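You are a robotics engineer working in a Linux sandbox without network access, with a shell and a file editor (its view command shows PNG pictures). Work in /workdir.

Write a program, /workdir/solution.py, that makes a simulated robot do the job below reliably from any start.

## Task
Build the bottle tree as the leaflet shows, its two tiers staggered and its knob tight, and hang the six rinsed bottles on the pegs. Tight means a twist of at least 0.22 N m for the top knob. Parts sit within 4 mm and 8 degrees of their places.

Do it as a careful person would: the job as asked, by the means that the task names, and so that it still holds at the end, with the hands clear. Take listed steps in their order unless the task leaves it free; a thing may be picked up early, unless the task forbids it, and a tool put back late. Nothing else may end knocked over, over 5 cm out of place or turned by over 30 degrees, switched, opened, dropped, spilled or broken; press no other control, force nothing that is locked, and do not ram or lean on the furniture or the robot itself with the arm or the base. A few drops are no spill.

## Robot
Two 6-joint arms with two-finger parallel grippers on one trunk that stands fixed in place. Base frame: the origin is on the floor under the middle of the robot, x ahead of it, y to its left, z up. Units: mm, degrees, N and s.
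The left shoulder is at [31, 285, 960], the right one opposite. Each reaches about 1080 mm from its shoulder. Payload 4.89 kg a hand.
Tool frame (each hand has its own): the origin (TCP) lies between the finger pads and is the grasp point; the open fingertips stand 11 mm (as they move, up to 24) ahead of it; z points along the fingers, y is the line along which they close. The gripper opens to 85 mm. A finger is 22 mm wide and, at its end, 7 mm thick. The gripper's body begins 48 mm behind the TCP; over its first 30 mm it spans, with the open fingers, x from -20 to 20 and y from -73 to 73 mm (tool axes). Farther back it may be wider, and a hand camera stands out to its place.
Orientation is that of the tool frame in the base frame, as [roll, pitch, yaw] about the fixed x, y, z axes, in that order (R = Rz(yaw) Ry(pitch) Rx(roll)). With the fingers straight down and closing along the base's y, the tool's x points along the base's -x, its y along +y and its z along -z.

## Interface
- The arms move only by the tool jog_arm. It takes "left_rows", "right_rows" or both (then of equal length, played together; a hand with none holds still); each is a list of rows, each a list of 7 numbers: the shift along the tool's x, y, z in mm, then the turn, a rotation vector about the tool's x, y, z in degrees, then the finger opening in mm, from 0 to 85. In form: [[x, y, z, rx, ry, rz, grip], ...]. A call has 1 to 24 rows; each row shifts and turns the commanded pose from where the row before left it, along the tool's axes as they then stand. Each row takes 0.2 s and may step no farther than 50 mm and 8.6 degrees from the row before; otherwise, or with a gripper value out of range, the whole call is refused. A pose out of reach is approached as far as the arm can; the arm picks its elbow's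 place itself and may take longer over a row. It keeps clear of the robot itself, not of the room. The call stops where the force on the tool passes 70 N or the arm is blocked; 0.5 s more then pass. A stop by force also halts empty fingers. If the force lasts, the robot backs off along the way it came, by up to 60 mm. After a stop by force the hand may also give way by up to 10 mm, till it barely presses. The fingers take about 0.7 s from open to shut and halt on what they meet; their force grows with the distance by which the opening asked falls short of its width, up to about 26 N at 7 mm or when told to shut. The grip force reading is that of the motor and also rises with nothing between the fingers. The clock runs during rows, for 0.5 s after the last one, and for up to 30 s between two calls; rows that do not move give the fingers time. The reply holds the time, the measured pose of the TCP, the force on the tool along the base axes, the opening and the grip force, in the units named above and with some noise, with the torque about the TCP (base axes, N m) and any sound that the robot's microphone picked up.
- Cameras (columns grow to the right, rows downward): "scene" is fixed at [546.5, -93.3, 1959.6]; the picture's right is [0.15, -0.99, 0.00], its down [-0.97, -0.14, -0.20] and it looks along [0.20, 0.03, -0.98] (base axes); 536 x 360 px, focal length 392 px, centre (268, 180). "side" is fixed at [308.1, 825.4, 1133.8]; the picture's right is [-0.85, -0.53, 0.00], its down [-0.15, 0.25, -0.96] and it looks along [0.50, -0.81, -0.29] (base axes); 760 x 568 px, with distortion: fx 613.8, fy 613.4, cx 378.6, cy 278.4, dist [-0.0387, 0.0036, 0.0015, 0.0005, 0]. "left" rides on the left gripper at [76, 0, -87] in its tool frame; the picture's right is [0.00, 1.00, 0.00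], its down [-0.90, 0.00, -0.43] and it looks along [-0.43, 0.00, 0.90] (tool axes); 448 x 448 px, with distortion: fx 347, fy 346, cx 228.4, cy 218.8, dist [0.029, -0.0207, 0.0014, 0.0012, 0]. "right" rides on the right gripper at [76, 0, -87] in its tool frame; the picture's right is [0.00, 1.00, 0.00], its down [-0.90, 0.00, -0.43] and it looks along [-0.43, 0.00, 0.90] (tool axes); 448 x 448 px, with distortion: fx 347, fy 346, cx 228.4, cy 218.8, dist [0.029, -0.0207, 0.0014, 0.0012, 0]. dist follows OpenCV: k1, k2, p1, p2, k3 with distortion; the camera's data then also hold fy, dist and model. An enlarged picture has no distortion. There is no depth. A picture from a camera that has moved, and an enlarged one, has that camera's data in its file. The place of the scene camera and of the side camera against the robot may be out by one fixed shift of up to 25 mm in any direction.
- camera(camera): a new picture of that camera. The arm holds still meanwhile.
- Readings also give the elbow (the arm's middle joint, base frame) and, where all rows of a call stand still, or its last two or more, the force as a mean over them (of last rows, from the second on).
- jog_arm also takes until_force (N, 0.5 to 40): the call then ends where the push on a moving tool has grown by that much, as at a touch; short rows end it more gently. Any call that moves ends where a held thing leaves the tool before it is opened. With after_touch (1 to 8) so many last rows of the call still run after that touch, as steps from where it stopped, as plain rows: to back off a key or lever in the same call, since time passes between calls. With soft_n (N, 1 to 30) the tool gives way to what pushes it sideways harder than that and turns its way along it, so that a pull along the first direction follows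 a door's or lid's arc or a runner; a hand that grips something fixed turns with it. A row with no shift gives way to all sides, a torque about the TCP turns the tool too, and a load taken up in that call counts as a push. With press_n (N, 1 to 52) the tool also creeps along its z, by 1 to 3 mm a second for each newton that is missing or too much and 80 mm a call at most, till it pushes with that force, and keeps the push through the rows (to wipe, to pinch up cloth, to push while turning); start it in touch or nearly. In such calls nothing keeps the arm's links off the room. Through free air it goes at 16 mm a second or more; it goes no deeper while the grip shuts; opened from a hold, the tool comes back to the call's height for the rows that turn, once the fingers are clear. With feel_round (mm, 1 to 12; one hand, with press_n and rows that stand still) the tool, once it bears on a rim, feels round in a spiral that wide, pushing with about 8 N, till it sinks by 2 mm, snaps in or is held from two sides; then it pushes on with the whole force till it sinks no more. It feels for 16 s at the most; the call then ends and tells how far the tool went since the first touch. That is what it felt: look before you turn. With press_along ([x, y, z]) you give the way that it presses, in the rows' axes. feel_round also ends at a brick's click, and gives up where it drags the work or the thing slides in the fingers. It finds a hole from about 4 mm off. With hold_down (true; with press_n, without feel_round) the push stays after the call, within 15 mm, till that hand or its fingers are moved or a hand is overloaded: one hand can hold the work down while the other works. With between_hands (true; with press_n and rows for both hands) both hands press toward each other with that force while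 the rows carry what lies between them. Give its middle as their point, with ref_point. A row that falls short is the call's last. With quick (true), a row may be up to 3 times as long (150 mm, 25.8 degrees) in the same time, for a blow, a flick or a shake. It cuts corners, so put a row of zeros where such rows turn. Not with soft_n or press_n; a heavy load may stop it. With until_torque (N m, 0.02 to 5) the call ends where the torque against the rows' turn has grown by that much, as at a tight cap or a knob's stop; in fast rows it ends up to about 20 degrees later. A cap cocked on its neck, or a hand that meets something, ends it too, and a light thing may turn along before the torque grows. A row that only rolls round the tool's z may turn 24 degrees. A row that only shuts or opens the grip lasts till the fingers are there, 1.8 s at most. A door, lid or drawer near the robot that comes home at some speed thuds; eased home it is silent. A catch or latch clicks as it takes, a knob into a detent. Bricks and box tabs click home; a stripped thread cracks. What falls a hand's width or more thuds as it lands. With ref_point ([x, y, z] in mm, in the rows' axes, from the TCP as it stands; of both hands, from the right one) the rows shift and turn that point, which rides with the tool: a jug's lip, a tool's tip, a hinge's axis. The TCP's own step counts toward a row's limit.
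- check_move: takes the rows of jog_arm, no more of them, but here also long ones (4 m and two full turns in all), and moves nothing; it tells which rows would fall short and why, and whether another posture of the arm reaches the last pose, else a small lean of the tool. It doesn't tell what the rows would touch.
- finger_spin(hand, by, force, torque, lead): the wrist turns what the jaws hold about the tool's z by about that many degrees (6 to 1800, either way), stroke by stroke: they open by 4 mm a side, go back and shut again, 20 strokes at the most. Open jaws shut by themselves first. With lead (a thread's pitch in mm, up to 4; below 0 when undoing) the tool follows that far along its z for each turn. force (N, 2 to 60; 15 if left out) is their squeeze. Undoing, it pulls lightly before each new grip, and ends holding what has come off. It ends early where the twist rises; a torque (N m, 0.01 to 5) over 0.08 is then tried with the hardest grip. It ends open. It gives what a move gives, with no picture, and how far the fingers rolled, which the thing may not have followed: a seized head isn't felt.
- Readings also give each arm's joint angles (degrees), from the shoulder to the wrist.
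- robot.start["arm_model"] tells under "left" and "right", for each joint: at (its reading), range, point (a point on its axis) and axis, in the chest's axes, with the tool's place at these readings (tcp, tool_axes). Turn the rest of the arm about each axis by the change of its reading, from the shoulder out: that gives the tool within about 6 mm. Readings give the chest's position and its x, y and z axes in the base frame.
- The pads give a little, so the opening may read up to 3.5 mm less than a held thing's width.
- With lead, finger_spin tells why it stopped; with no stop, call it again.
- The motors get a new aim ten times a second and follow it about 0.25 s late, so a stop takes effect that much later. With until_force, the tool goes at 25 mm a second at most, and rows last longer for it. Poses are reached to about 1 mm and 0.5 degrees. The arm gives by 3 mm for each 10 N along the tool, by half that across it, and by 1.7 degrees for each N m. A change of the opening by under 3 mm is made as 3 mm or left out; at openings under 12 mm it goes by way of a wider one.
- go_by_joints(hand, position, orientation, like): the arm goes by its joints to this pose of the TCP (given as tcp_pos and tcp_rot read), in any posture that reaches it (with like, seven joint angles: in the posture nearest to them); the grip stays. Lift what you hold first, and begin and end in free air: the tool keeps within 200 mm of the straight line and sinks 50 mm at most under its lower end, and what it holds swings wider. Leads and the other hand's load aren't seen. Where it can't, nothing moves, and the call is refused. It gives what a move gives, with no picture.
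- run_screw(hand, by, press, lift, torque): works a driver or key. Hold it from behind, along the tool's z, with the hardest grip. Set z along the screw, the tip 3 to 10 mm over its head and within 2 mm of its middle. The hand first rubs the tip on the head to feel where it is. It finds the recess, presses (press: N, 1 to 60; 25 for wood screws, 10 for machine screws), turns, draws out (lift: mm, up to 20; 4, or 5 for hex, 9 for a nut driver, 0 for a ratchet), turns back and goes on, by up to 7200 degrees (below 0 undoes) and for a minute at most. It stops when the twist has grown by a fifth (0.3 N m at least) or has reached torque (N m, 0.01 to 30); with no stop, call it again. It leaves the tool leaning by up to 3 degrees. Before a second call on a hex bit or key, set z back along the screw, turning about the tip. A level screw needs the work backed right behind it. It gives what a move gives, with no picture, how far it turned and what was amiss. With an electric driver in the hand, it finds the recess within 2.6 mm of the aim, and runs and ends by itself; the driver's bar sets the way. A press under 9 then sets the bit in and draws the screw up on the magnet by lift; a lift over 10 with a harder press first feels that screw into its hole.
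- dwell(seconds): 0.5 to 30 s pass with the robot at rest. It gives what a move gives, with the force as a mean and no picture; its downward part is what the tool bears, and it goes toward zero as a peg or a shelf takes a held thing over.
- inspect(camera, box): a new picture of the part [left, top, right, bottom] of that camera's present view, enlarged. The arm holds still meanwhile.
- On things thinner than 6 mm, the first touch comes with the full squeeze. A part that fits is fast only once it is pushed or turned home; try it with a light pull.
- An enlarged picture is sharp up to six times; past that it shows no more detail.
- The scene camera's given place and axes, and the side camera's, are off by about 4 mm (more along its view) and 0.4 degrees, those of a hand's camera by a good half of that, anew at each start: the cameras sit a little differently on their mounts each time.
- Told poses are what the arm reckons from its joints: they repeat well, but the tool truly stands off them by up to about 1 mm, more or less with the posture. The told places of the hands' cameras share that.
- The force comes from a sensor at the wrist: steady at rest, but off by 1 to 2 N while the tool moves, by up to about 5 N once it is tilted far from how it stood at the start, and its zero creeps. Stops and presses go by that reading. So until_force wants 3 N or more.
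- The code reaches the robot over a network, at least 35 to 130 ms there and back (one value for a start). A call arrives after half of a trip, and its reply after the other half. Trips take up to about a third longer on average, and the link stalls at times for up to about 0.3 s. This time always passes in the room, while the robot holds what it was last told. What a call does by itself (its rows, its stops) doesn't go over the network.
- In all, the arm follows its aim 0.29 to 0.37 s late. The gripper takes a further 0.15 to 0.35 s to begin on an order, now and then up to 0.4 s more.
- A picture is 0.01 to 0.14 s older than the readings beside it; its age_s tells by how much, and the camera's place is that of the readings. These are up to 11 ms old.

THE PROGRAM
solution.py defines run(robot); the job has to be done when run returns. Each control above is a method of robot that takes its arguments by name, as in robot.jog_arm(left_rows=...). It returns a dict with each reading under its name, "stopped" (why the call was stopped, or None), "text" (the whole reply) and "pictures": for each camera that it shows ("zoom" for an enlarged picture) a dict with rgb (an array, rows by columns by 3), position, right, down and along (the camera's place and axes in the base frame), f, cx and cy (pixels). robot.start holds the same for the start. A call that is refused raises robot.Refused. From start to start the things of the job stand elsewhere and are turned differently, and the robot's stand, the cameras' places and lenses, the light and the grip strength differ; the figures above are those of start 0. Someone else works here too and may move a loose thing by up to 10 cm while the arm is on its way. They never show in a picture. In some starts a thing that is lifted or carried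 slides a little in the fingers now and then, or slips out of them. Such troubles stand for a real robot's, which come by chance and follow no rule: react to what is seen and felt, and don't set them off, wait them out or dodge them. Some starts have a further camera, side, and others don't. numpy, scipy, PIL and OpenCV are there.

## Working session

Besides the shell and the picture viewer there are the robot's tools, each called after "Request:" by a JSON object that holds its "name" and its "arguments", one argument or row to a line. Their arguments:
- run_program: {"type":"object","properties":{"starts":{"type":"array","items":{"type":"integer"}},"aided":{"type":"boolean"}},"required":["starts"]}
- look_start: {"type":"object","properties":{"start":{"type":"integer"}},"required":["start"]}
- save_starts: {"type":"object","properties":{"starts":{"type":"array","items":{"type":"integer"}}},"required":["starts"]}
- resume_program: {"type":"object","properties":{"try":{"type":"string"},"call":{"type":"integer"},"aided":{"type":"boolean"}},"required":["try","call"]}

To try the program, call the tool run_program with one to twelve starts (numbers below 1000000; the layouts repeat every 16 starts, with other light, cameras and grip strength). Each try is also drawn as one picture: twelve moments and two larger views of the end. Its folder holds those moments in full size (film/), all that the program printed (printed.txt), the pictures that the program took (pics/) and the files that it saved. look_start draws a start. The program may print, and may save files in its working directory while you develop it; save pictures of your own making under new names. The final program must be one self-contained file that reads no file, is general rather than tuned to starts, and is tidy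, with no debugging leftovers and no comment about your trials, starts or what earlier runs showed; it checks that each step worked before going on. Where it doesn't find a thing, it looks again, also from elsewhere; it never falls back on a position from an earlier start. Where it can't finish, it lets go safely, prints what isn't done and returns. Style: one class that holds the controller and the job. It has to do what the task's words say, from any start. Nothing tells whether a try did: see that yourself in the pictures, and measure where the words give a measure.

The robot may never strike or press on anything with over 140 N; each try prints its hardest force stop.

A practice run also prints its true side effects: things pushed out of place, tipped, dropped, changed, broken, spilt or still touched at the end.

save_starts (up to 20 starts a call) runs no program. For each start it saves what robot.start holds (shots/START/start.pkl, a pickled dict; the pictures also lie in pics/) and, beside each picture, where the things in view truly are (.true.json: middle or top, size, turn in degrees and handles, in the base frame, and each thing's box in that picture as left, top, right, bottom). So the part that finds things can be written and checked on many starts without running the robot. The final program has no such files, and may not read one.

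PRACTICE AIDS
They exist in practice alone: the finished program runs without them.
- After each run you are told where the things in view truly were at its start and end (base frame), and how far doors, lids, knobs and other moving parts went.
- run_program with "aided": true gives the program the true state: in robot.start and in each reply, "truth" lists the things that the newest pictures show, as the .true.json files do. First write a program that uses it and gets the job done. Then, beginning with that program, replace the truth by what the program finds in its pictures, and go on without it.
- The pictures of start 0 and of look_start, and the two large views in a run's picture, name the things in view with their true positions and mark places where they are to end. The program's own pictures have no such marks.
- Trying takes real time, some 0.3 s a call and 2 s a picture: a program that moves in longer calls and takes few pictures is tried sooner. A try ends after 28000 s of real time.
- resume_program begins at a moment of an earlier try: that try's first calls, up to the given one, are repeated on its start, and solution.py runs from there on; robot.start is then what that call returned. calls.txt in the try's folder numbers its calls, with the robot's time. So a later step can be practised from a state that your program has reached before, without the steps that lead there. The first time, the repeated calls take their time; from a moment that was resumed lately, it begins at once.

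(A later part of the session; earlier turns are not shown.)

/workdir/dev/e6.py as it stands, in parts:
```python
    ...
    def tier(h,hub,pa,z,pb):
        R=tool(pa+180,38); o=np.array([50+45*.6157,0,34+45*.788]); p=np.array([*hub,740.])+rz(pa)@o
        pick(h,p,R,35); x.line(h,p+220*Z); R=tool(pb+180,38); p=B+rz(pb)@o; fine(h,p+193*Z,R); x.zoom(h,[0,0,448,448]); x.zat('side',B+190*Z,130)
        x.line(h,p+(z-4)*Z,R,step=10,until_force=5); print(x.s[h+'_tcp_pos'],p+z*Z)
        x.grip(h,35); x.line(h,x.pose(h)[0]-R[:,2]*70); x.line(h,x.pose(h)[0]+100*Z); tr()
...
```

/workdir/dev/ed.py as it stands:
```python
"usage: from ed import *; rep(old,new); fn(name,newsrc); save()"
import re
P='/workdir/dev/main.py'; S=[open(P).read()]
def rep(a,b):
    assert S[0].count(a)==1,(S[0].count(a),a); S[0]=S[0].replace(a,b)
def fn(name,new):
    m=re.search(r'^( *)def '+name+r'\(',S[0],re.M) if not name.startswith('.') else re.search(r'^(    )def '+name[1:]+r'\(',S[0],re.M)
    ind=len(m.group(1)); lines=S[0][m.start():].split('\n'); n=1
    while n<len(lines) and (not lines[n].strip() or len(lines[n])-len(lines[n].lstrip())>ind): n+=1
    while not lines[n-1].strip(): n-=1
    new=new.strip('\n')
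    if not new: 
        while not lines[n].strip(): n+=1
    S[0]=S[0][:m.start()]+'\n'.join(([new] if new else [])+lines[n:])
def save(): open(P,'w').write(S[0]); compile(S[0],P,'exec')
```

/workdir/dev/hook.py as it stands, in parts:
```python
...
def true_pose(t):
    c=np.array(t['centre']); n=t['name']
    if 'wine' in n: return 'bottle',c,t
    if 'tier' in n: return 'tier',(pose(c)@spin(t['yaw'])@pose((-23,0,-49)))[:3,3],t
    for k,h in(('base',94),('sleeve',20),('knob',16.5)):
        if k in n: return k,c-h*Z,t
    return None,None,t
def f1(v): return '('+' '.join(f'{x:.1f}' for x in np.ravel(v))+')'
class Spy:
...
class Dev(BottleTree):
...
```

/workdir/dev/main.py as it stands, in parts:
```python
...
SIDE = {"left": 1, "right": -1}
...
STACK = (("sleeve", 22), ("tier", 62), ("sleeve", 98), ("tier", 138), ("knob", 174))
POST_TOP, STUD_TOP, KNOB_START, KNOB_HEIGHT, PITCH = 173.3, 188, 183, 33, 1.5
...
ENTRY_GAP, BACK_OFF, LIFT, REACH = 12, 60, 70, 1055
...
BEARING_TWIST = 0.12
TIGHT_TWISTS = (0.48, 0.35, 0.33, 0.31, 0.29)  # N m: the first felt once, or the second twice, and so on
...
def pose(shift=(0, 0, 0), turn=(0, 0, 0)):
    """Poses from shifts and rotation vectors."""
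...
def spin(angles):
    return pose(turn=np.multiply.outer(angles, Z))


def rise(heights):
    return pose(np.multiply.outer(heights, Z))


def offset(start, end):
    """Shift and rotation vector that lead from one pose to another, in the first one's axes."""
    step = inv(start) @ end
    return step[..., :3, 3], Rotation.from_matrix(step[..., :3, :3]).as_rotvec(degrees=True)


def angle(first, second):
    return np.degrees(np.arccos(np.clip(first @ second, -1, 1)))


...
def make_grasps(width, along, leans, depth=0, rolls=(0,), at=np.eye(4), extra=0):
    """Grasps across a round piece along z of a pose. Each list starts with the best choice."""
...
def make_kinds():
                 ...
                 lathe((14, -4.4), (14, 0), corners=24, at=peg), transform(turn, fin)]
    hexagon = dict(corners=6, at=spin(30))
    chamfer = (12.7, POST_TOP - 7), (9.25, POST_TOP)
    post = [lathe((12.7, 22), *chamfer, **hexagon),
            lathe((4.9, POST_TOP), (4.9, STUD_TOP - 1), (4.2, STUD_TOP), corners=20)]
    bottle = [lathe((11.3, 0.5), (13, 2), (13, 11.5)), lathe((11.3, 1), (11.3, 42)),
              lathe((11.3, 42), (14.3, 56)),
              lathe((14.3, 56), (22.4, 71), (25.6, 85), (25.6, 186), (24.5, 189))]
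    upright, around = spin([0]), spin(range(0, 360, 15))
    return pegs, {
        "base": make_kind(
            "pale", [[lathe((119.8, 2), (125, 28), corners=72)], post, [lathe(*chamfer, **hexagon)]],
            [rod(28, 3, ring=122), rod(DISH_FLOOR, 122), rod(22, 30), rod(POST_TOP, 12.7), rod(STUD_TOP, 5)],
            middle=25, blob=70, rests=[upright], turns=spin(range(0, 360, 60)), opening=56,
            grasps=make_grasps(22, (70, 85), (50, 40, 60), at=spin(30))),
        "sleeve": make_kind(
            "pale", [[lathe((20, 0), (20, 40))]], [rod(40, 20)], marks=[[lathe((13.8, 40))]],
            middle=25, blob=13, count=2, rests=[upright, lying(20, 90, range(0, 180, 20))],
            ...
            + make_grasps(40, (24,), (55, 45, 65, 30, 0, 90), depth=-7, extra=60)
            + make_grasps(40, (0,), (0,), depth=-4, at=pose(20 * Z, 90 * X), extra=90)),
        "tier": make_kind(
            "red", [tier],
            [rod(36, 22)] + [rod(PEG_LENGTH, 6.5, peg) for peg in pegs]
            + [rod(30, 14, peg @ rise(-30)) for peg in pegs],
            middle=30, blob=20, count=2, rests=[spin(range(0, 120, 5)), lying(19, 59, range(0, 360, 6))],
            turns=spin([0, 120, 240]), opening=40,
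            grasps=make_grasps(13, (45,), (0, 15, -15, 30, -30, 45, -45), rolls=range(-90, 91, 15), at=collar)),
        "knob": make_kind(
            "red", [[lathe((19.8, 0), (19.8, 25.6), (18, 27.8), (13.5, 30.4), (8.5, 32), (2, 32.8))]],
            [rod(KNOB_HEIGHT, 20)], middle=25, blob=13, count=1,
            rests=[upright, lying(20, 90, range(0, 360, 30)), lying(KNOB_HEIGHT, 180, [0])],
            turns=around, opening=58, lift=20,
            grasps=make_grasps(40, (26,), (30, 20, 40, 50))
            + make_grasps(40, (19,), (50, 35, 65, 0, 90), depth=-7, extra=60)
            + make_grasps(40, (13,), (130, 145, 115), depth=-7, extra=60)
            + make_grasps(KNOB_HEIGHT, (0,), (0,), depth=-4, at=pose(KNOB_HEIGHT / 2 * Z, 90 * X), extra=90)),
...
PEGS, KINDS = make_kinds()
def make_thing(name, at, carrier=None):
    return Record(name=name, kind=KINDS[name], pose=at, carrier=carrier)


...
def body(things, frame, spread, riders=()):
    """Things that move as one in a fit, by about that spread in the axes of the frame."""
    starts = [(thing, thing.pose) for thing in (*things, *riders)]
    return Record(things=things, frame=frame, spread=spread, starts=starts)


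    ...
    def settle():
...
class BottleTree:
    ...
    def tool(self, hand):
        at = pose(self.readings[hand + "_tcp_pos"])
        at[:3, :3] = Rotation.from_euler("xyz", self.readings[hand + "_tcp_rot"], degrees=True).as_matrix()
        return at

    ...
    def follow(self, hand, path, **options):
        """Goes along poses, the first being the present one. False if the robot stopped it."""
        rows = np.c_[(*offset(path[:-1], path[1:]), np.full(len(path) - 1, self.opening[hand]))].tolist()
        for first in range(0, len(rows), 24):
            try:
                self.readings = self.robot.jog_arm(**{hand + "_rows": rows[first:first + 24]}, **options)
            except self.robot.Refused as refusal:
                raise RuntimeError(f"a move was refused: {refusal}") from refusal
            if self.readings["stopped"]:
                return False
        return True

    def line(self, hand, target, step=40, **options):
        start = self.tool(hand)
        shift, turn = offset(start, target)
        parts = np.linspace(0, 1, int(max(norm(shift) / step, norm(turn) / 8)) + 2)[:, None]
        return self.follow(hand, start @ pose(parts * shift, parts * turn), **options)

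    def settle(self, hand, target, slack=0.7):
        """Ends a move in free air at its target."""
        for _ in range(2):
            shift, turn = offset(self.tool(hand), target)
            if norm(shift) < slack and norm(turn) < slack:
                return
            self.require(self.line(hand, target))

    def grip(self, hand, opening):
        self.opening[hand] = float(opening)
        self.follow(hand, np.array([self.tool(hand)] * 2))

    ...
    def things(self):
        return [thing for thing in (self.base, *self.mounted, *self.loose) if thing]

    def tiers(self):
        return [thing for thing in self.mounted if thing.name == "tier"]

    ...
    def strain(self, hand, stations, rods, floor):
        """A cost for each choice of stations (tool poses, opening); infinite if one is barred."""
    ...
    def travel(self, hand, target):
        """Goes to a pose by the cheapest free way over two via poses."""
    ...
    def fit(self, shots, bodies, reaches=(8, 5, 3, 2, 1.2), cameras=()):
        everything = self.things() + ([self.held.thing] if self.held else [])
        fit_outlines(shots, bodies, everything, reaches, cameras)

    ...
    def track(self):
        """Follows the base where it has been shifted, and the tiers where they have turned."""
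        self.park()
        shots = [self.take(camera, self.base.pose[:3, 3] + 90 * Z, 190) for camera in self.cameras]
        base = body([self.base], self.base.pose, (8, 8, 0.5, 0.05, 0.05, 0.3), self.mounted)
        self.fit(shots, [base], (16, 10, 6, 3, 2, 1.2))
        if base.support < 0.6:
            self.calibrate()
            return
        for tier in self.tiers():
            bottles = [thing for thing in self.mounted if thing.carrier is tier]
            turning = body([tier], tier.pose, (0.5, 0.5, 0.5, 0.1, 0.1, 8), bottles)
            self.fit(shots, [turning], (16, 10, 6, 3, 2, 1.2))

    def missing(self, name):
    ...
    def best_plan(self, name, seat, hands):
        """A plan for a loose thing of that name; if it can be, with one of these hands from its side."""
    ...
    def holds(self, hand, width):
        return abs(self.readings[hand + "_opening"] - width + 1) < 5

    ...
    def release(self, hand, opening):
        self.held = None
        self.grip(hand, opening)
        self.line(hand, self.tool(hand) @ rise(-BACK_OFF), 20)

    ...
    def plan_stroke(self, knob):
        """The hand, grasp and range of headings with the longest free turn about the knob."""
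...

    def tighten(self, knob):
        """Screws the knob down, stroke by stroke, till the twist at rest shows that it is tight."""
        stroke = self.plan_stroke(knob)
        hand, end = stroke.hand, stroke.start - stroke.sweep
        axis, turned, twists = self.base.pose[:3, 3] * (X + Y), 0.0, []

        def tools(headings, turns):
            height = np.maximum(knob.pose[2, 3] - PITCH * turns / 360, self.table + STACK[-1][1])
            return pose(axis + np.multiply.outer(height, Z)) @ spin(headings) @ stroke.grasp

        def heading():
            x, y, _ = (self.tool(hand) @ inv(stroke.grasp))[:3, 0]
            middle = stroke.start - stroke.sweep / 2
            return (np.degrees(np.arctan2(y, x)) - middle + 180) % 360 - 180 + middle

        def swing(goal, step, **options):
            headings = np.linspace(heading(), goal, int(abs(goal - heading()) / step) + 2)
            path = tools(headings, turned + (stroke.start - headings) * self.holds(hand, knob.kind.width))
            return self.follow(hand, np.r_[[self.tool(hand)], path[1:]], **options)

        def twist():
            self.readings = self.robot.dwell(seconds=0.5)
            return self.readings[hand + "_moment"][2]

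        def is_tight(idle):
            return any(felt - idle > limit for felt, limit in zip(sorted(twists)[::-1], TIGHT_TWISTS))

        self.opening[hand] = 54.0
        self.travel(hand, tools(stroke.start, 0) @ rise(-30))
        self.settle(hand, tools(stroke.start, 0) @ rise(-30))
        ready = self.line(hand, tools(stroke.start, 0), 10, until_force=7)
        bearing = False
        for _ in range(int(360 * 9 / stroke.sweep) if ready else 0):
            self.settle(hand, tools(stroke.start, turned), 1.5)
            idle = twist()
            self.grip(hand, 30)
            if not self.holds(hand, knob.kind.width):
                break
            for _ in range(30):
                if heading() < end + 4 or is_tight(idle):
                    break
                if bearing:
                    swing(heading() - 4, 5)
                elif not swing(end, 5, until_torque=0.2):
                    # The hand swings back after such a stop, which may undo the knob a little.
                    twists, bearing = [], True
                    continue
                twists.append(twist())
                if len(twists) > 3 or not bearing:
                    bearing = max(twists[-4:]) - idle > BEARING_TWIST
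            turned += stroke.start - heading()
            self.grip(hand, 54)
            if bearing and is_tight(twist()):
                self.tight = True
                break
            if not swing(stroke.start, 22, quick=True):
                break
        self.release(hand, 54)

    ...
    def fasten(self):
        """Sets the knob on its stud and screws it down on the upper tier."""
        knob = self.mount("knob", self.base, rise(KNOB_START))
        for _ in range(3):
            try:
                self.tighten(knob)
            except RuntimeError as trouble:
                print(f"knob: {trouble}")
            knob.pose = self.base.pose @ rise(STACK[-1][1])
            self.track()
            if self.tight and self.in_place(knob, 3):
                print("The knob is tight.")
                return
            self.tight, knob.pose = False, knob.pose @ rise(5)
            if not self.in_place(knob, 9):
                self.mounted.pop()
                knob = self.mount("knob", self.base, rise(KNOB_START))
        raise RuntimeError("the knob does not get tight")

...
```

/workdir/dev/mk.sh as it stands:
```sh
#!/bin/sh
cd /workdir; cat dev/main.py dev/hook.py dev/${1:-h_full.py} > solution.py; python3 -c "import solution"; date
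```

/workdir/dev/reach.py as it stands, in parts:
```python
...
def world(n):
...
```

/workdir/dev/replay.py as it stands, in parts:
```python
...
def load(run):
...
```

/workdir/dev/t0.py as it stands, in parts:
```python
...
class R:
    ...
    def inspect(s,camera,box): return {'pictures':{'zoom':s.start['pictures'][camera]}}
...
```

```bash
cd /workdir/dev && cat > h_soft.py <<'E'
def run(robot):
    s=Dev(Spy(robot)); T=robot.inspect(camera='scene',box=[0,0,536,360])['truth']
    for t in T:
        k,c,_=true_pose(t)
        if k=='base': s.base=make_thing(k,pose(c)@spin(t['yaw']))
    for t in T:
        k,c,_=true_pose(t)
        if k in('tier','knob','sleeve'): s.mounted.append(make_thing(k,pose(c)@spin(t['yaw'])))
    knob=[t for t in s.mounted if t.name=='knob'][0]; s.mounted.sort(key=lambda t:t.pose[2,3])
    st=s.plan_stroke(knob); h=st.hand; print(st.sweep,st.start,h)
    def tools(hd,ax): return pose(ax)@spin(hd)@st.grasp
    ax0=knob.pose[:3,3].copy(); ax0[:2]=s.base.pose[:2,3]
    s.opening[h]=54.; s.travel(h,tools(st.start,ax0)@rise(-30)); s.line(h,tools(st.start,ax0),10)
    def show(tag):
        r=s.readings=robot.dwell(seconds=.5); t=s.tool(h); g=t@inv(st.grasp)
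        print(tag,r['clock'],f1(t[:3,3]),'hd %.0f tilt %.1f'%(np.degrees(np.arctan2(g[1,0],g[0,0])),angle(g[:3,2],Z)),'F',f1(r[h+'_wrist_force']),'M',r[h+'_moment'],[(x['name'][-4:],x['centre'],x['yaw'],x['tilt']) for x in r.get('truth') or [] if 'knob' in x['name'] or 'base' in x['name']])
    for off,opt in (((0,0),dict(soft_n=3)),((0,0),dict(soft_n=3)),((2,0),dict(soft_n=3)),((0,2),dict(soft_n=3)),((0,-3),dict(soft_n=2)),((0,-3),dict(soft_n=5)),((0,0),{})):
        ax=ax0+(*off,0); s.settle(h,tools(st.start,ax)); print(off,opt); show(' open')
        s.grip(h,30); show(' grip')
        for part in (1,2):
            t=s.tool(h); path=pose(t[:3,3])@spin(np.linspace(0,-st.sweep/2,16))@pose(-t[:3,3])@t
            rows=np.round(np.c_[(*offset(path[:-1],path[1:]),np.full(len(path)-1,30.))],4).tolist()
            try: s.readings=r=robot.jog_arm(**{h+'_rows':rows},until_torque=.2,**opt)
            except robot.Refused as e: print('refused',e); s.readings=r=robot.jog_arm(**{h+'_rows':rows},**opt)
            if r['stopped']: print(r['stopped'])
            show(' turn')
        s.grip(h,54); show(' open')
        g=s.tool(h)@inv(st.grasp); hd=(np.degrees(np.arctan2(g[1,0],g[0,0]))-st.start+250)%360-250+st.start
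        s.follow(h,np.r_[[s.tool(h)],tools(np.linspace(hd,st.start,9)[1:],ax0)],quick=True)
E
./mk.sh h_soft.py
```

```text
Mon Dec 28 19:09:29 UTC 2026
```

Request:
{"name": "resume_program", "arguments": {
  "try": "018_start49",
  "call": 191,
  "aided": true
}}

```text
start 49: the program crashed; ended at 247 s after 0 calls; force stops 0; side effects: none; picture: runs/021_start49/film.png
truly, at the start (base frame, mm): bottle tree base middle [880.0, -64.0, 834.0], turned -82.0 degrees; spacer sleeve middle [666.0, 99.0, 760.0], turned -128.0 degrees; peg tier middle [1067.0, 206.0, 789.0], turned 97.0 degrees; small wine bottle middle [739.0, 371.0, 773.0], turned -84.0 degrees; small wine bottle middle [748.0, 283.0, 773.0], turned -84.0 degrees; small wine bottle middle [756.0, 196.0, 773.0], turned -84.0 degrees; spacer sleeve middle [661.0, -125.0, 760.0], turned 110.0 degrees; peg tier middle [949.0, -353.0, 789.0], turned -93.0 degrees; small wine bottle middle [753.0, -260.0, 773.0], turned -90.0 degrees; small wine bottle middle [753.0, -348.0, 773.0], turned -90.0 degrees; small wine bottle middle [753.0, -436.0, 773.0], turned -90.0 degrees; top knob middle [653.0, -39.0, 756.0], turned 10.0 degrees; bottle cradle middle [715.0, -350.0, 746.0], turned -90.0 degrees; bottle cradle middle [710.0, 278.0, 746.0], turned -84.0 degrees
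truly, at the end (base frame, mm): bottle tree base middle [880.0, -64.0, 834.0], turned -82.0 degrees; spacer sleeve middle [880.0, -64.0, 858.0], turned -151.0 degrees; peg tier middle [899.0, -50.0, 927.0], turned 37.0 degrees; small wine bottle middle [739.0, 371.0, 773.0], turned -84.0 degrees; small wine bottle middle [748.0, 283.0, 773.0], turned -84.0 degrees; small wine bottle middle [756.0, 196.0, 773.0], turned -84.0 degrees; spacer sleeve middle [879.0, -64.0, 782.0], turned 118.0 degrees; peg tier middle [901.0, -73.0, 851.0], turned -23.0 degrees; small wine bottle middle [753.0, -260.0, 773.0], turned -90.0 degrees; small wine bottle middle [753.0, -348.0, 773.0], turned -90.0 degrees; small wine bottle middle [753.0, -436.0, 773.0], turned -90.0 degrees; top knob middle [880.0, -64.0, 939.0], turned -12.0 degrees; bottle cradle middle [715.0, -350.0, 746.0], turned -90.0 degrees; bottle cradle middle [710.0, 278.0, 746.0], turned -84.0 degrees
Traceback (most recent call last):
  File "solution.py", line 1435, in run
    s=Dev(Spy(robot)); T=robot.inspect(camera='scene',box=[0,0,536,360])['truth']
  File "solution.py", line 538, in __init__
    picture = robot.start["pictures"][name]
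              ~~~~~~~~~~~~~~~~~~~~~~~^^^^^^
KeyError: 'scene'
```

```bash
cd /workdir/dev && python3 - <<'E'
s=open('h_soft.py').read()
s=s.replace("    s=Dev(Spy(robot));","    spy=Spy(robot); P={c:robot.camera(camera=c)['pictures'][c] for c in('scene','left','right')}; spy.start={**robot.dwell(seconds=.5),'pictures':P}\n    s=Dev(spy); s.opening={h:spy.start[h+'_opening'] for h in SIDE};")
s=s.replace("s.opening={h:spy.start[h+'_opening'] for h in SIDE};","s.opening={h:min(85.,spy.start[h+'_opening']) for h in SIDE};")
open('h_soft.py','w').write(s)
E
./mk.sh h_soft.py
```

```text
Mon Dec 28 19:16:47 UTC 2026
```

Request:
{"name": "resume_program", "arguments": {
  "try": "018_start49",
  "call": 191,
  "aided": true
}}

```text
start 49: the program ran to its end; ended at 395 s after 86 calls; force stops 0; side effects: none; picture: runs/022_start49/film.png
truly, at the start (base frame, mm): bottle tree base middle [880.0, -64.0, 834.0], turned -82.0 degrees; spacer sleeve middle [666.0, 99.0, 760.0], turned -128.0 degrees; peg tier middle [1067.0, 206.0, 789.0], turned 97.0 degrees; small wine bottle middle [739.0, 371.0, 773.0], turned -84.0 degrees; small wine bottle middle [748.0, 283.0, 773.0], turned -84.0 degrees; small wine bottle middle [756.0, 196.0, 773.0], turned -84.0 degrees; spacer sleeve middle [661.0, -125.0, 760.0], turned 110.0 degrees; peg tier middle [949.0, -353.0, 789.0], turned -93.0 degrees; small wine bottle middle [753.0, -260.0, 773.0], turned -90.0 degrees; small wine bottle middle [753.0, -348.0, 773.0], turned -90.0 degrees; small wine bottle middle [753.0, -436.0, 773.0], turned -90.0 degrees; top knob middle [653.0, -39.0, 756.0], turned 10.0 degrees; bottle cradle middle [715.0, -350.0, 746.0], turned -90.0 degrees; bottle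 cradle middle [710.0, 278.0, 746.0], turned -84.0 degrees
truly, at the end (base frame, mm): bottle tree base middle [880.0, -64.0, 834.0], turned -82.0 degrees; spacer sleeve middle [880.0, -64.0, 858.0], turned -151.0 degrees; peg tier middle [899.0, -50.0, 927.0], turned 37.0 degrees; small wine bottle middle [739.0, 371.0, 773.0], turned -84.0 degrees; small wine bottle middle [748.0, 283.0, 773.0], turned -84.0 degrees; small wine bottle middle [756.0, 196.0, 773.0], turned -84.0 degrees; spacer sleeve middle [879.0, -64.0, 782.0], turned 118.0 degrees; peg tier middle [902.0, -73.0, 851.0], turned -23.0 degrees; small wine bottle middle [753.0, -260.0, 773.0], turned -90.0 degrees; small wine bottle middle [753.0, -348.0, 773.0], turned -90.0 degrees; small wine bottle middle [753.0, -436.0, 773.0], turned -90.0 degrees; top knob middle [880.0, -64.0, 935.0], turned 52.0 degrees; bottle cradle middle [715.0, -350.0, 746.0], turned -90.0 degrees; bottle cradle middle [710.0, 278.0, 746.0], turned -84.0 degrees
0.0, -64.0, 937.0], 127.0, 0)]
 grip 339.3 (880.1 -67.2 951.6) hd 95 tilt 0.2 F (-0.8 0.4 0.0) M [-0.05, -0.06, -0.02] [('base', [880.0, -64.0, 834.0], -82.0, 0), ('knob', [880.0, -64.0, 937.0], 127.0, 0)]
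 turn 344.2 (876.6 -65.1 951.0) hd 23 tilt 0.2 F (-0.3 5.7 0.1) M [-0.12, -0.11, 0.03] [('base', [880.0, -64.0, 834.0], -82.0, 0), ('knob', [880.0, -64.0, 937.0], 54.0, 0)]
 turn 349.1 (877.8 -60.9 951.1) hd -50 tilt 0.4 F (-0.3 2.6 -0.1) M [0.04, 0.01, 0.05] [('base', [880.0, -64.0, 834.0], -82.0, 0), ('knob', [880.0, -64.0, 936.0], -18.0, 0)]
 open 351.5 (877.9 -61.2 952.0) hd -50 tilt 0.4 F (0.0 -0.4 0.1) M [0.05, 0.02, 0.01] [('base', [880.0, -64.0, 834.0], -82.0, 0), ('knob', [880.0, -64.0, 936.0], -18.0, 0)]
(0, -3) {'soft_n': 5}
 open 356.9 (879.7 -67.0 950.9) hd 95 tilt 0.2 F (-0.5 0.2 -0.1) M [-0.02, -0.06, -0.01] [('base', [880.0, -64.0, 834.0], -82.0, 0), ('knob', [880.0, -64.0, 936.0], -18.0, 0)]
 grip 359.3 (880.1 -67.0 951.1) hd 95 tilt 0.2 F (2.0 0.1 0.3) M [0.01, -0.12, -0.07] [('base', [880.0, -64.0, 834.0], -82.0, 0), ('knob', [880.0, -64.0, 936.0], -18.0, 0)]
 turn 364.2 (876.9 -65.1 950.8) hd 23 tilt 0.4 F (-3.8 3.0 0.4) M [-0.02, -0.03, 0.01] [('base', [880.0, -64.0, 834.0], -82.0, 0), ('knob', [880.0, -64.0, 936.0], -90.0, 0)]
 turn 369.1 (878.0 -61.5 950.7) hd -50 tilt 0.8 F (2.5 6.1 0.5) M [-0.09, 0.09, 0.01] [('base', [880.0, -64.0, 834.0], -82.0, 0), ('knob', [880.0, -64.0, 936.0], -163.0, 0)]
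 open 372.8 (878.0 -61.5 950.6) hd -50 tilt 0.8 F (-0.1 -0.2 0.5) M [0.03, 0.0, 0.01] [('base', [880.0, -64.0, 834.0], -82.0, 0), ('knob', [880.0, -64.0, 936.0], -163.0, 0)]
(0, 0) {}
 open 377.3 (879.9 -64.4 951.1) hd 95 tilt 0.5 F (-0.5 0.1 0.1) M [-0.01, -0.09, -0.02] [('base', [880.0, -64.0, 834.0], -82.0, 0), ('knob', [880.0, -64.0, 936.0], -163.0, 0)]
 grip 379.7 (880.0 -64.5 951.2) hd 95 tilt 0.5 F (-0.2 0.1 0.4) M [-0.03, -0.09, -0.02] [('base', [880.0, -64.0, 834.0], -82.0, 0), ('knob', [880.0, -64.0, 936.0], -163.0, 0)]
 turn 384.6 (879.4 -64.2 950.9) hd 23 tilt 0.4 F (-0.2 -0.6 -0.1) M [-0.04, -0.08, 0.0] [('base', [880.0, -64.0, 834.0], -82.0, 0), ('knob', [880.0, -64.0, 935.0], 125.0, 0)]
 turn 389.5 (879.5 -63.8 950.6) hd -50 tilt 0.7 F (-0.8 3.3 0.1) M [0.05, 0.01, 0.04] [('base', [880.0, -64.0, 834.0], -82.0, 0), ('knob', [880.0, -64.0, 935.0], 52.0, 0)]
 open 392.3 (879.9 -64.6 951.4) hd -50 tilt 0.7 F (0.6 0.6 0.0) M [-0.08, 0.1, -0.01] [('base', [880.0, -64.0, 834.0], -82.0, 0), ('knob', [880.0, -64.0, 935.0], 52.0, 0)]
```

```bash
cd /workdir && cp dev/main.py solution.py; sed -e "s/\[('base'.*('knob', \[[^]]*\]/ knob/" runs/022_start49/printed.txt | cut -c1-130
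```

```text
145 95.0 right
(0, 0) {'soft_n': 3}
 open 259.6 (879.6 -63.7 951.0) hd 95 tilt 0.3 F (-0.3 -0.1 -0.4) M [0.0, -0.05, -0.01]  knob, -12.0, 0)]
 grip 262.3 (879.7 -63.8 951.1) hd 95 tilt 0.3 F (0.3 0.2 0.2) M [-0.05, -0.03, -0.01]  knob, -12.0, 0)]
 turn 267.2 (879.9 -63.8 950.8) hd 23 tilt 0.4 F (-0.2 -0.8 0.1) M [-0.03, -0.07, 0.0]  knob, -85.0, 0)]
 turn 272.1 (880.0 -64.1 950.5) hd -50 tilt 0.6 F (-2.3 -1.4 0.3) M [0.05, -0.02, 0.03]  knob, -157.0, 0)]
 open 274.5 (880.2 -64.0 951.5) hd -50 tilt 0.6 F (0.1 0.1 0.2) M [0.0, 0.04, 0.0]  knob, -157.0, 0)]
(0, 0) {'soft_n': 3}
 open 278.0 (879.4 -64.1 950.8) hd 95 tilt 0.2 F (-0.4 0.1 0.0) M [-0.02, -0.07, -0.01]  knob, -157.0, 0)]
 grip 280.4 (879.9 -64.1 951.1) hd 95 tilt 0.2 F (2.4 0.7 0.4) M [-0.03, -0.04, 0.01]  knob, -157.0, 0)]
 turn 285.3 (879.6 -63.9 950.8) hd 23 tilt 0.1 F (-0.3 -0.5 0.0) M [-0.05, -0.09, -0.01]  knob, 131.0, 0)]
 turn 290.2 (879.4 -63.5 950.5) hd -50 tilt 0.2 F (-2.2 -0.6 0.2) M [-0.04, 0.03, 0.0]  knob, 58.0, 0)]
 open 292.7 (879.5 -63.5 951.6) hd -50 tilt 0.2 F (0.1 -0.1 0.3) M [0.01, 0.03, 0.0]  knob, 58.0, 0)]
(2, 0) {'soft_n': 3}
 open 297.2 (882.1 -64.2 951.2) hd 95 tilt 0.4 F (-0.4 -0.2 -0.1) M [0.01, -0.08, -0.02]  knob, 58.0, 0)]
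 grip 299.7 (879.9 -63.8 951.7) hd 95 tilt 0.3 F (-7.6 -1.1 1.4) M [-0.04, 0.05, -0.02]  knob, 57.0, 0)]
 turn 304.6 (879.4 -63.6 951.4) hd 22 tilt 0.6 F (-0.6 2.8 0.2) M [-0.04, -0.05, 0.01]  knob, -15.0, 0)]
 turn 309.4 (879.6 -63.3 951.2) hd -50 tilt 0.4 F (-1.3 0.3 -0.2) M [-0.02, 0.02, 0.0]  knob, -88.0, 0)]
 open 312.1 (879.9 -63.4 951.7) hd -50 tilt 0.4 F (0.6 0.5 0.4) M [-0.06, 0.11, 0.0]  knob, -88.0, 0)]
(0, 2) {'soft_n': 3}
 open 316.5 (880.1 -61.5 951.5) hd 95 tilt 0.1 F (-0.4 0.0 -0.2) M [0.0, -0.07, -0.02]  knob, -88.0, 0)]
 grip 319.0 (879.8 -61.6 951.6) hd 95 tilt 0.2 F (-1.6 -0.1 0.3) M [0.0, -0.01, -0.03]  knob, -88.0, 0)]
 turn 323.9 (881.8 -63.1 951.2) hd 22 tilt 0.4 F (-0.3 -3.0 -0.2) M [0.01, -0.06, 0.01]  knob, -161.0, 0)]
 turn 328.8 (881.2 -65.4 950.8) hd -50 tilt 0.6 F (-2.1 -2.8 0.2) M [-0.06, -0.12, 0.01]  knob, 126.0, 0)]
 open 331.3 (881.4 -64.7 952.0) hd -50 tilt 0.6 F (-0.3 -0.1 0.4) M [0.02, -0.01, 0.01]  knob, 127.0, 0)]
(0, -3) {'soft_n': 2}
 open 336.6 (880.2 -67.1 951.5) hd 95 tilt 0.3 F (-0.9 0.3 -0.3) M [-0.03, -0.13, -0.02]  knob, 127.0, 0)]
 grip 339.3 (880.1 -67.2 951.6) hd 95 tilt 0.2 F (-0.8 0.4 0.0) M [-0.05, -0.06, -0.02]  knob, 127.0, 0)]
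 turn 344.2 (876.6 -65.1 951.0) hd 23 tilt 0.2 F (-0.3 5.7 0.1) M [-0.12, -0.11, 0.03]  knob, 54.0, 0)]
 turn 349.1 (877.8 -60.9 951.1) hd -50 tilt 0.4 F (-0.3 2.6 -0.1) M [0.04, 0.01, 0.05]  knob, -18.0, 0)]
 open 351.5 (877.9 -61.2 952.0) hd -50 tilt 0.4 F (0.0 -0.4 0.1) M [0.05, 0.02, 0.01]  knob, -18.0, 0)]
(0, -3) {'soft_n': 5}
 open 356.9 (879.7 -67.0 950.9) hd 95 tilt 0.2 F (-0.5 0.2 -0.1) M [-0.02, -0.06, -0.01]  knob, -18.0, 0)]
 grip 359.3 (880.1 -67.0 951.1) hd 95 tilt 0.2 F (2.0 0.1 0.3) M [0.01, -0.12, -0.07]  knob, -18.0, 0)]
 turn 364.2 (876.9 -65.1 950.8) hd 23 tilt 0.4 F (-3.8 3.0 0.4) M [-0.02, -0.03, 0.01]  knob, -90.0, 0)]
 turn 369.1 (878.0 -61.5 950.7) hd -50 tilt 0.8 F (2.5 6.1 0.5) M [-0.09, 0.09, 0.01]  knob, -163.0, 0)]
 open 372.8 (878.0 -61.5 950.6) hd -50 tilt 0.8 F (-0.1 -0.2 0.5) M [0.03, 0.0, 0.01]  knob, -163.0, 0)]
(0, 0) {}
 open 377.3 (879.9 -64.4 951.1) hd 95 tilt 0.5 F (-0.5 0.1 0.1) M [-0.01, -0.09, -0.02]  knob, -163.0, 0)]
 grip 379.7 (880.0 -64.5 951.2) hd 95 tilt 0.5 F (-0.2 0.1 0.4) M [-0.03, -0.09, -0.02]  knob, -163.0, 0)]
 turn 384.6 (879.4 -64.2 950.9) hd 23 tilt 0.4 F (-0.2 -0.6 -0.1) M [-0.04, -0.08, 0.0]  knob, 125.0, 0)]
 turn 389.5 (879.5 -63.8 950.6) hd -50 tilt 0.7 F (-0.8 3.3 0.1) M [0.05, 0.01, 0.04]  knob, 52.0, 0)]
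 open 392.3 (879.9 -64.6 951.4) hd -50 tilt 0.7 F (0.6 0.6 0.0) M [-0.08, 0.1, -0.01]  knob, 52.0, 0)]
```

```bash
cd /workdir/dev
cat > /tmp/e.py <<'E'
from ed import *
fn('.tighten','''
    def tighten(self, knob):
        """Screws the knob down, stroke by stroke, till the twist at rest shows that it is tight."""
        stroke = self.plan_stroke(knob)
        hand, end = stroke.hand, stroke.start - stroke.sweep
        foot = np.append(self.base.pose[:2, 3], knob.pose[2, 3])

        def tools(headings):
            return pose(foot) @ spin(headings) @ stroke.grasp

        def heading():
            x, y, _ = (self.tool(hand) @ inv(stroke.grasp))[:3, 0]
            middle = stroke.start - stroke.sweep / 2
            return (np.degrees(np.arctan2(y, x)) - middle + 180) % 360 - 180 + middle

        def turn(by, **options):
            tool = self.tool(hand)
            path = pose(tool[:3, 3]) @ spin(np.linspace(0, -by, int(by / 5) + 2)) @ pose(-tool[:3, 3]) @ tool
            return self.follow(hand, path, **options)

        def twist():
            self.readings = self.robot.dwell(seconds=0.5)
            return self.readings[hand + "_moment"][2]

        def is_tight(idle):
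            return any(felt - idle > limit for felt, limit in zip(sorted(twists)[::-1], TIGHT_TWISTS))

        self.opening[hand] = 54.0
        self.travel(hand, tools(stroke.start) @ rise(-30))
        self.settle(hand, tools(stroke.start) @ rise(-30))
        ready = self.line(hand, tools(stroke.start), 10, until_force=7)
        twists, bearing = [], False
        for _ in range(int(360 * 9 / stroke.sweep) if ready else 0):
            self.settle(hand, tools(stroke.start), 1.5)
            idle = twist()
            self.grip(hand, 30)
            if not self.holds(hand, knob.kind.width):
                break
            first = self.tool(hand)
            for _ in range(30):
                if heading() < end + 4 or is_tight(idle):
                    break
                if bearing:
                    turn(4)
                elif not turn(heading() - end, until_torque=0.2, soft_n=3) or heading() > end + 4:
                    # The hand swings back after such a stop, which may undo the knob a little.
                    twists, bearing = [], True
                    continue
                twists.append(twist())
                if len(twists) > 3 or not bearing:
                    bearing = max(twists[-4:]) - idle > BEARING_TWIST
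            # A hand that gives way circles round the true axis.
            foot[:2] = (first + self.tool(hand))[:2, 3] / 2
            foot[2] = max(foot[2] - PITCH * (stroke.start - heading()) / 360, self.table + STACK[-1][1])
            self.grip(hand, 54)
            if bearing and is_tight(twist()):
                self.tight = True
                break
            back = tools(np.linspace(heading(), stroke.start, int(abs(stroke.start - heading()) / 22) + 2))
            if not self.follow(hand, np.r_[[self.tool(hand)], back[1:]], quick=True):
                break
        self.release(hand, 54)
''')
rep("np.full(len(path) - 1, self.opening[hand]))].tolist()","np.full(len(path) - 1, self.opening[hand]))].round(4).tolist()")
rep('''            bottles = [thing for thing in self.mounted if thing.carrier is tier]
            turning = body([tier], tier.pose, (0.5, 0.5, 0.5, 0.1, 0.1, 8), bottles)
            self.fit(shots, [turning], (16, 10, 6, 3, 2, 1.2))
''','''            bottles, options = [thing for thing in self.mounted if thing.carrier is tier], []
            for start in tier.pose @ spin([0] if bottles else range(-40, 80, 20)):
                tier.pose = start
                turning = body([tier], start, (0.5, 0.5, 0.5, 0.1, 0.1, 8), bottles)
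                self.fit(shots, [turning], (16, 10, 6, 3, 2, 1.2))
                options.append((turning.support, tier.pose))
            tier.pose = max(options, key=lambda option: option[0])[1]
''')
save()
E
python3 /tmp/e.py; cat t_track.py; awk 'length>115{print FILENAME": "FNR": "length}' main.py
```

```text
from reach import *
def one(run):
    out=[]
    for F0 in load(run):
        if F0['who']!='track': continue
        F=ready(F0); s=world(0); ev=F['ev']; b=F['bodies'][0]; s.base=b.things[0]; s.mounted=[t for t,_ in b.starts[len(b.things):]]
        for t in s.mounted: t.carrier=None
        s.loose=[t for t in ev[1:] if all(t is not m for m in s.mounted)]
        sh=iter(F['shots']); s.take=lambda *a: next(sh); s.park=lambda:0; s.calibrate=lambda: out.append('CAL'); sup=[]
        def fit(shots,bodies,r):
            BottleTree.fit(s,shots,bodies,r); b=bodies[0]; th=b.things[0]
            T=[true_pose(t) for tr in F['truth'] for t in tr or []]; p=th.pose[:3,3]; yaw=np.degrees(np.arctan2(th.pose[1,0],th.pose[0,0]))
            sup.append(f'{th.name} {b.support:.2f} '+min([(norm(p-c),f'{norm(p-c):.1f}mm {(yaw-t["yaw"]+30)%60-30:.1f}') for n,c,t in T if n==th.name],default=(0,''))[1])
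        s.fit=fit; s.track(); out.append(f'{run} {F["n"]} n={len(s.mounted)} '+' | '.join(sup))
    return '\n'.join(out)
if __name__=='__main__':
    with mp.Pool(2) as p:
        for r in p.imap(one,[d.split('/')[-1] for d in sorted(glob.glob('../runs/01[56]_*'))]): print(r)
main.py: 969: 116Traceback (most recent call last):
  File "/tmp/e.py", line 1, in <module>
    from ed import *
ModuleNotFoundError: No module named 'ed'
```

```bash
cd /workdir/dev && export OMP_NUM_THREADS=1; export PYTHONPATH=.:$PYTHONPATH; python3 /tmp/e.py; awk 'length>115{print FILENAME": "FNR": "$0}' main.py
cat > t_track2.py <<'E'
from reach import *
def one(run):
    out=[]
    for F0 in load(run):
        if F0['who']!='track' or F0['bodies'][0].things[0].name!='base': continue
        F=ready(F0); s=world(0); ev=F['ev']; b=F['bodies'][0]; s.base=b.things[0]; s.mounted=[t for t,_ in b.starts[len(b.things):]]
        if any(t.name=='bottle' for t in s.mounted) or not s.tiers(): continue
        for t in s.mounted: t.carrier=None
        s.loose=[t for t in ev[1:] if all(t is not m for m in s.mounted)]
        turn=np.random.default_rng(F['n']).uniform(-60,60)
        for t in s.tiers(): t.pose=t.pose@spin(turn)
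        sh=iter(F['shots']); s.take=lambda *a: next(sh); s.park=lambda:0; s.calibrate=lambda: out.append('CAL'); s.track(); sup=[]
        for th in s.tiers():
            p=th.pose[:3,3]; yaw=np.degrees(np.arctan2(th.pose[1,0],th.pose[0,0]))
            T=[true_pose(t) for tr in F['truth'] for t in tr or []]
            sup.append(min([(norm(p-c),f'{norm(p-c):.1f}mm {(yaw-t["yaw"]+60)%120-60:.1f}') for n,c,t in T if n==th.name],default=(0,''))[1])
        out.append(f'{run} {F["n"]} turn {turn:.0f} '+' | '.join(sup))
    return '\n'.join(out)
if __name__=='__main__':
    with mp.Pool(2) as p:
        for r in p.imap(one,[d.split('/')[-1] for d in sorted(glob.glob('../runs/01[569]_*'))]): print(r)
E
python3 t_track2.py
```

```text
main.py: 973:         taking = self.strain(hand, [(take @ rise(back), kind.opening) for back in (0, -BACK_OFF)], rods, self.table)
015_start1 24 turn -20 1.2mm -0.1 | 1.1mm 0.5
015_start1 26 turn -1 0.9mm -0.0 | 0.7mm 0.5
015_start1 28 turn 42 0.9mm -0.1 | 0.7mm 0.5
015_start1 30 turn -32 0.9mm -0.1 | 0.9mm 0.5
015_start1 32 turn -41 0.9mm -0.1 | 0.7mm 0.5
015_start4 27 turn 24 2.5mm 0.1 | 1.7mm 0.0
015_start41 26 turn -1 0.6mm 0.1 | 0.6mm -0.2
015_start42 26 turn -1 0.8mm -0.3 | 1.6mm 0.2
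015_start6 38 turn -2 1.4mm 0.1 | 1.3mm -0.4
016_start0 25 turn -41 1.0mm -0.3
016_start0 31 turn 48 1.0mm -0.3
016_start0 37 turn 24 0.9mm -0.2 | 1.3mm 0.6
016_start0 39 turn 0 0.8mm -0.2 | 1.3mm 0.6
016_start0 40 turn 28 0.7mm -0.2 | 1.3mm 0.6
016_start0 41 turn 54 0.7mm -0.2 | 1.3mm 0.6
016_start0 42 turn 33 0.6mm -0.2 | 1.3mm 0.6
016_start2 23 turn 23 0.7mm 0.5
016_start2 24 turn -20 0.8mm 0.5
016_start2 25 turn -41 0.8mm 0.5
016_start2 26 turn -1 0.8mm 0.5
016_start2 27 turn 24 0.8mm 0.5
016_start3 24 turn -20 2.2mm -0.2
016_start3 29 turn -54 2.1mm -0.3
016_start3 30 turn -32 1.9mm -0.3
016_start3 31 turn 48 2.0mm -0.3
016_start3 32 turn -41 2.0mm -0.3
016_start5 35 turn -19 0.6mm -0.4
016_start5 37 turn 24 0.6mm -0.4
016_start5 38 turn -2 0.5mm -0.4
016_start5 39 turn 0 0.6mm -0.4
016_start5 40 turn 28 0.5mm -0.4
016_start7 24 turn -20 1.6mm -0.3
016_start7 30 turn -32 1.4mm -0.4
016_start7 36 turn -38 1.7mm 0.3 | 1.7mm 0.2
016_start7 43 turn 18 2.0mm 0.2 | 1.7mm 0.2
016_start9 24 turn -20 0.5mm 0.3
016_start9 30 turn -32 0.6mm 0.2
016_start9 36 turn -38 1.1mm 0.4 | 1.0mm -0.5
019_start49 21 turn 34 1.0mm -0.3
019_start49 30 turn -32 0.8mm 0.3 | 0.5mm 0.2
```

```bash
cd /workdir/dev && export OMP_NUM_THREADS=1; export PYTHONPATH=.:$PYTHONPATH; cat > /tmp/e.py <<'E'
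from ed import *
rep('''            grasps=make_grasps(13, (45,), (0, 15, -15, 30, -30, 45, -45), rolls=range(-90, 91, 15), at=collar)),
''','''            grasps=make_grasps(13, (45,), leans, rolls=range(-90, 91, 15), at=collar)
            + make_grasps(13, (66,), leans, depth=-10, rolls=range(-90, 91, 15), at=collar, extra=90)),
''')
rep("    upright, around = spin([0]), spin(range(0, 360, 15))\n","    upright, around, leans = spin([0]), spin(range(0, 360, 15)), (0, 15, -15, 30, -30, 45, -45)\n")
rep('''        taking = self.strain(hand, [(take @ rise(back), kind.opening) for back in (0, -BACK_OFF)], rods, self.table)
''','''        stations = [(take @ rise(back), kind.opening) for back in (0, -BACK_OFF)]
        taking = self.strain(hand, stations, rods, self.table)
''')
save()
E
python3 /tmp/e.py; cat > /tmp/r.py <<'E'
from reach import *
import main,time
rng=np.random.default_rng(0)
def one(n):
    s=world(n); out=[]
    t=max([t for t in s.loose if t.name=='tier'],key=lambda t:t.pose[0,3]); s.loose=[o for o in s.loose if o is t or o.name not in('tier','sleeve')]
    p0=t.pose; t0=time.process_time()
    for a in (-60,-30,0,30):
      for r in (50,75,100):
        t.pose=pose(r*spin(a)[:3,0])@p0
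        p=s.best_plan('tier',s.base.pose@rise(138),tuple(SIDE)); out.append(f'{p.cost:.0f}' if p else 'X')
    return n,out,round((time.process_time()-t0)/12,1)
if __name__=='__main__':
    with mp.Pool(2) as p:
        for r in p.map(one,(10,1,7,8,6,0)): print(*r)
E
python3 /tmp/r.py
```

```text
10 ['45', '137', 'X', '85', 'X', 'X', '87', 'X', 'X', '53', '134', 'X'] 0.3
1 ['16', '28', '48', '22', '61', '150', '22', '52', '145', '15', '23', '44'] 0.1
7 ['6', '8', '10', '9', '12', '30', '8', '13', '39', '8', '10', '16'] 0.2
8 ['10', '12', '18', '12', '19', '58', '12', '20', '48', '10', '13', '23'] 0.2
6 ['5', '6', '8', '6', '9', '13', '6', '9', '14', '6', '7', '10'] 0.2
0 ['6', '7', '9', '8', '9', '15', '8', '10', '20', '7', '9', '12'] 0.2
```

```bash
cd /workdir/dev && cp main.py main_v9.py && cat > h_tip.py <<'E'
import random
def run(robot):
    if random.SystemRandom().random()<.3:
        g=KINDS['tier'].grasps; g.costs=np.where(g.costs>=90,g.costs-90,g.costs+90); print('TIP GRASPS')
    t=time.time(); Dev(Spy(robot)).run(); print('real',round(time.time()-t),'cpu',round(time.process_time()))
E
./mk.sh h_tip.py
```

```text
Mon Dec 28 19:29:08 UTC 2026
```

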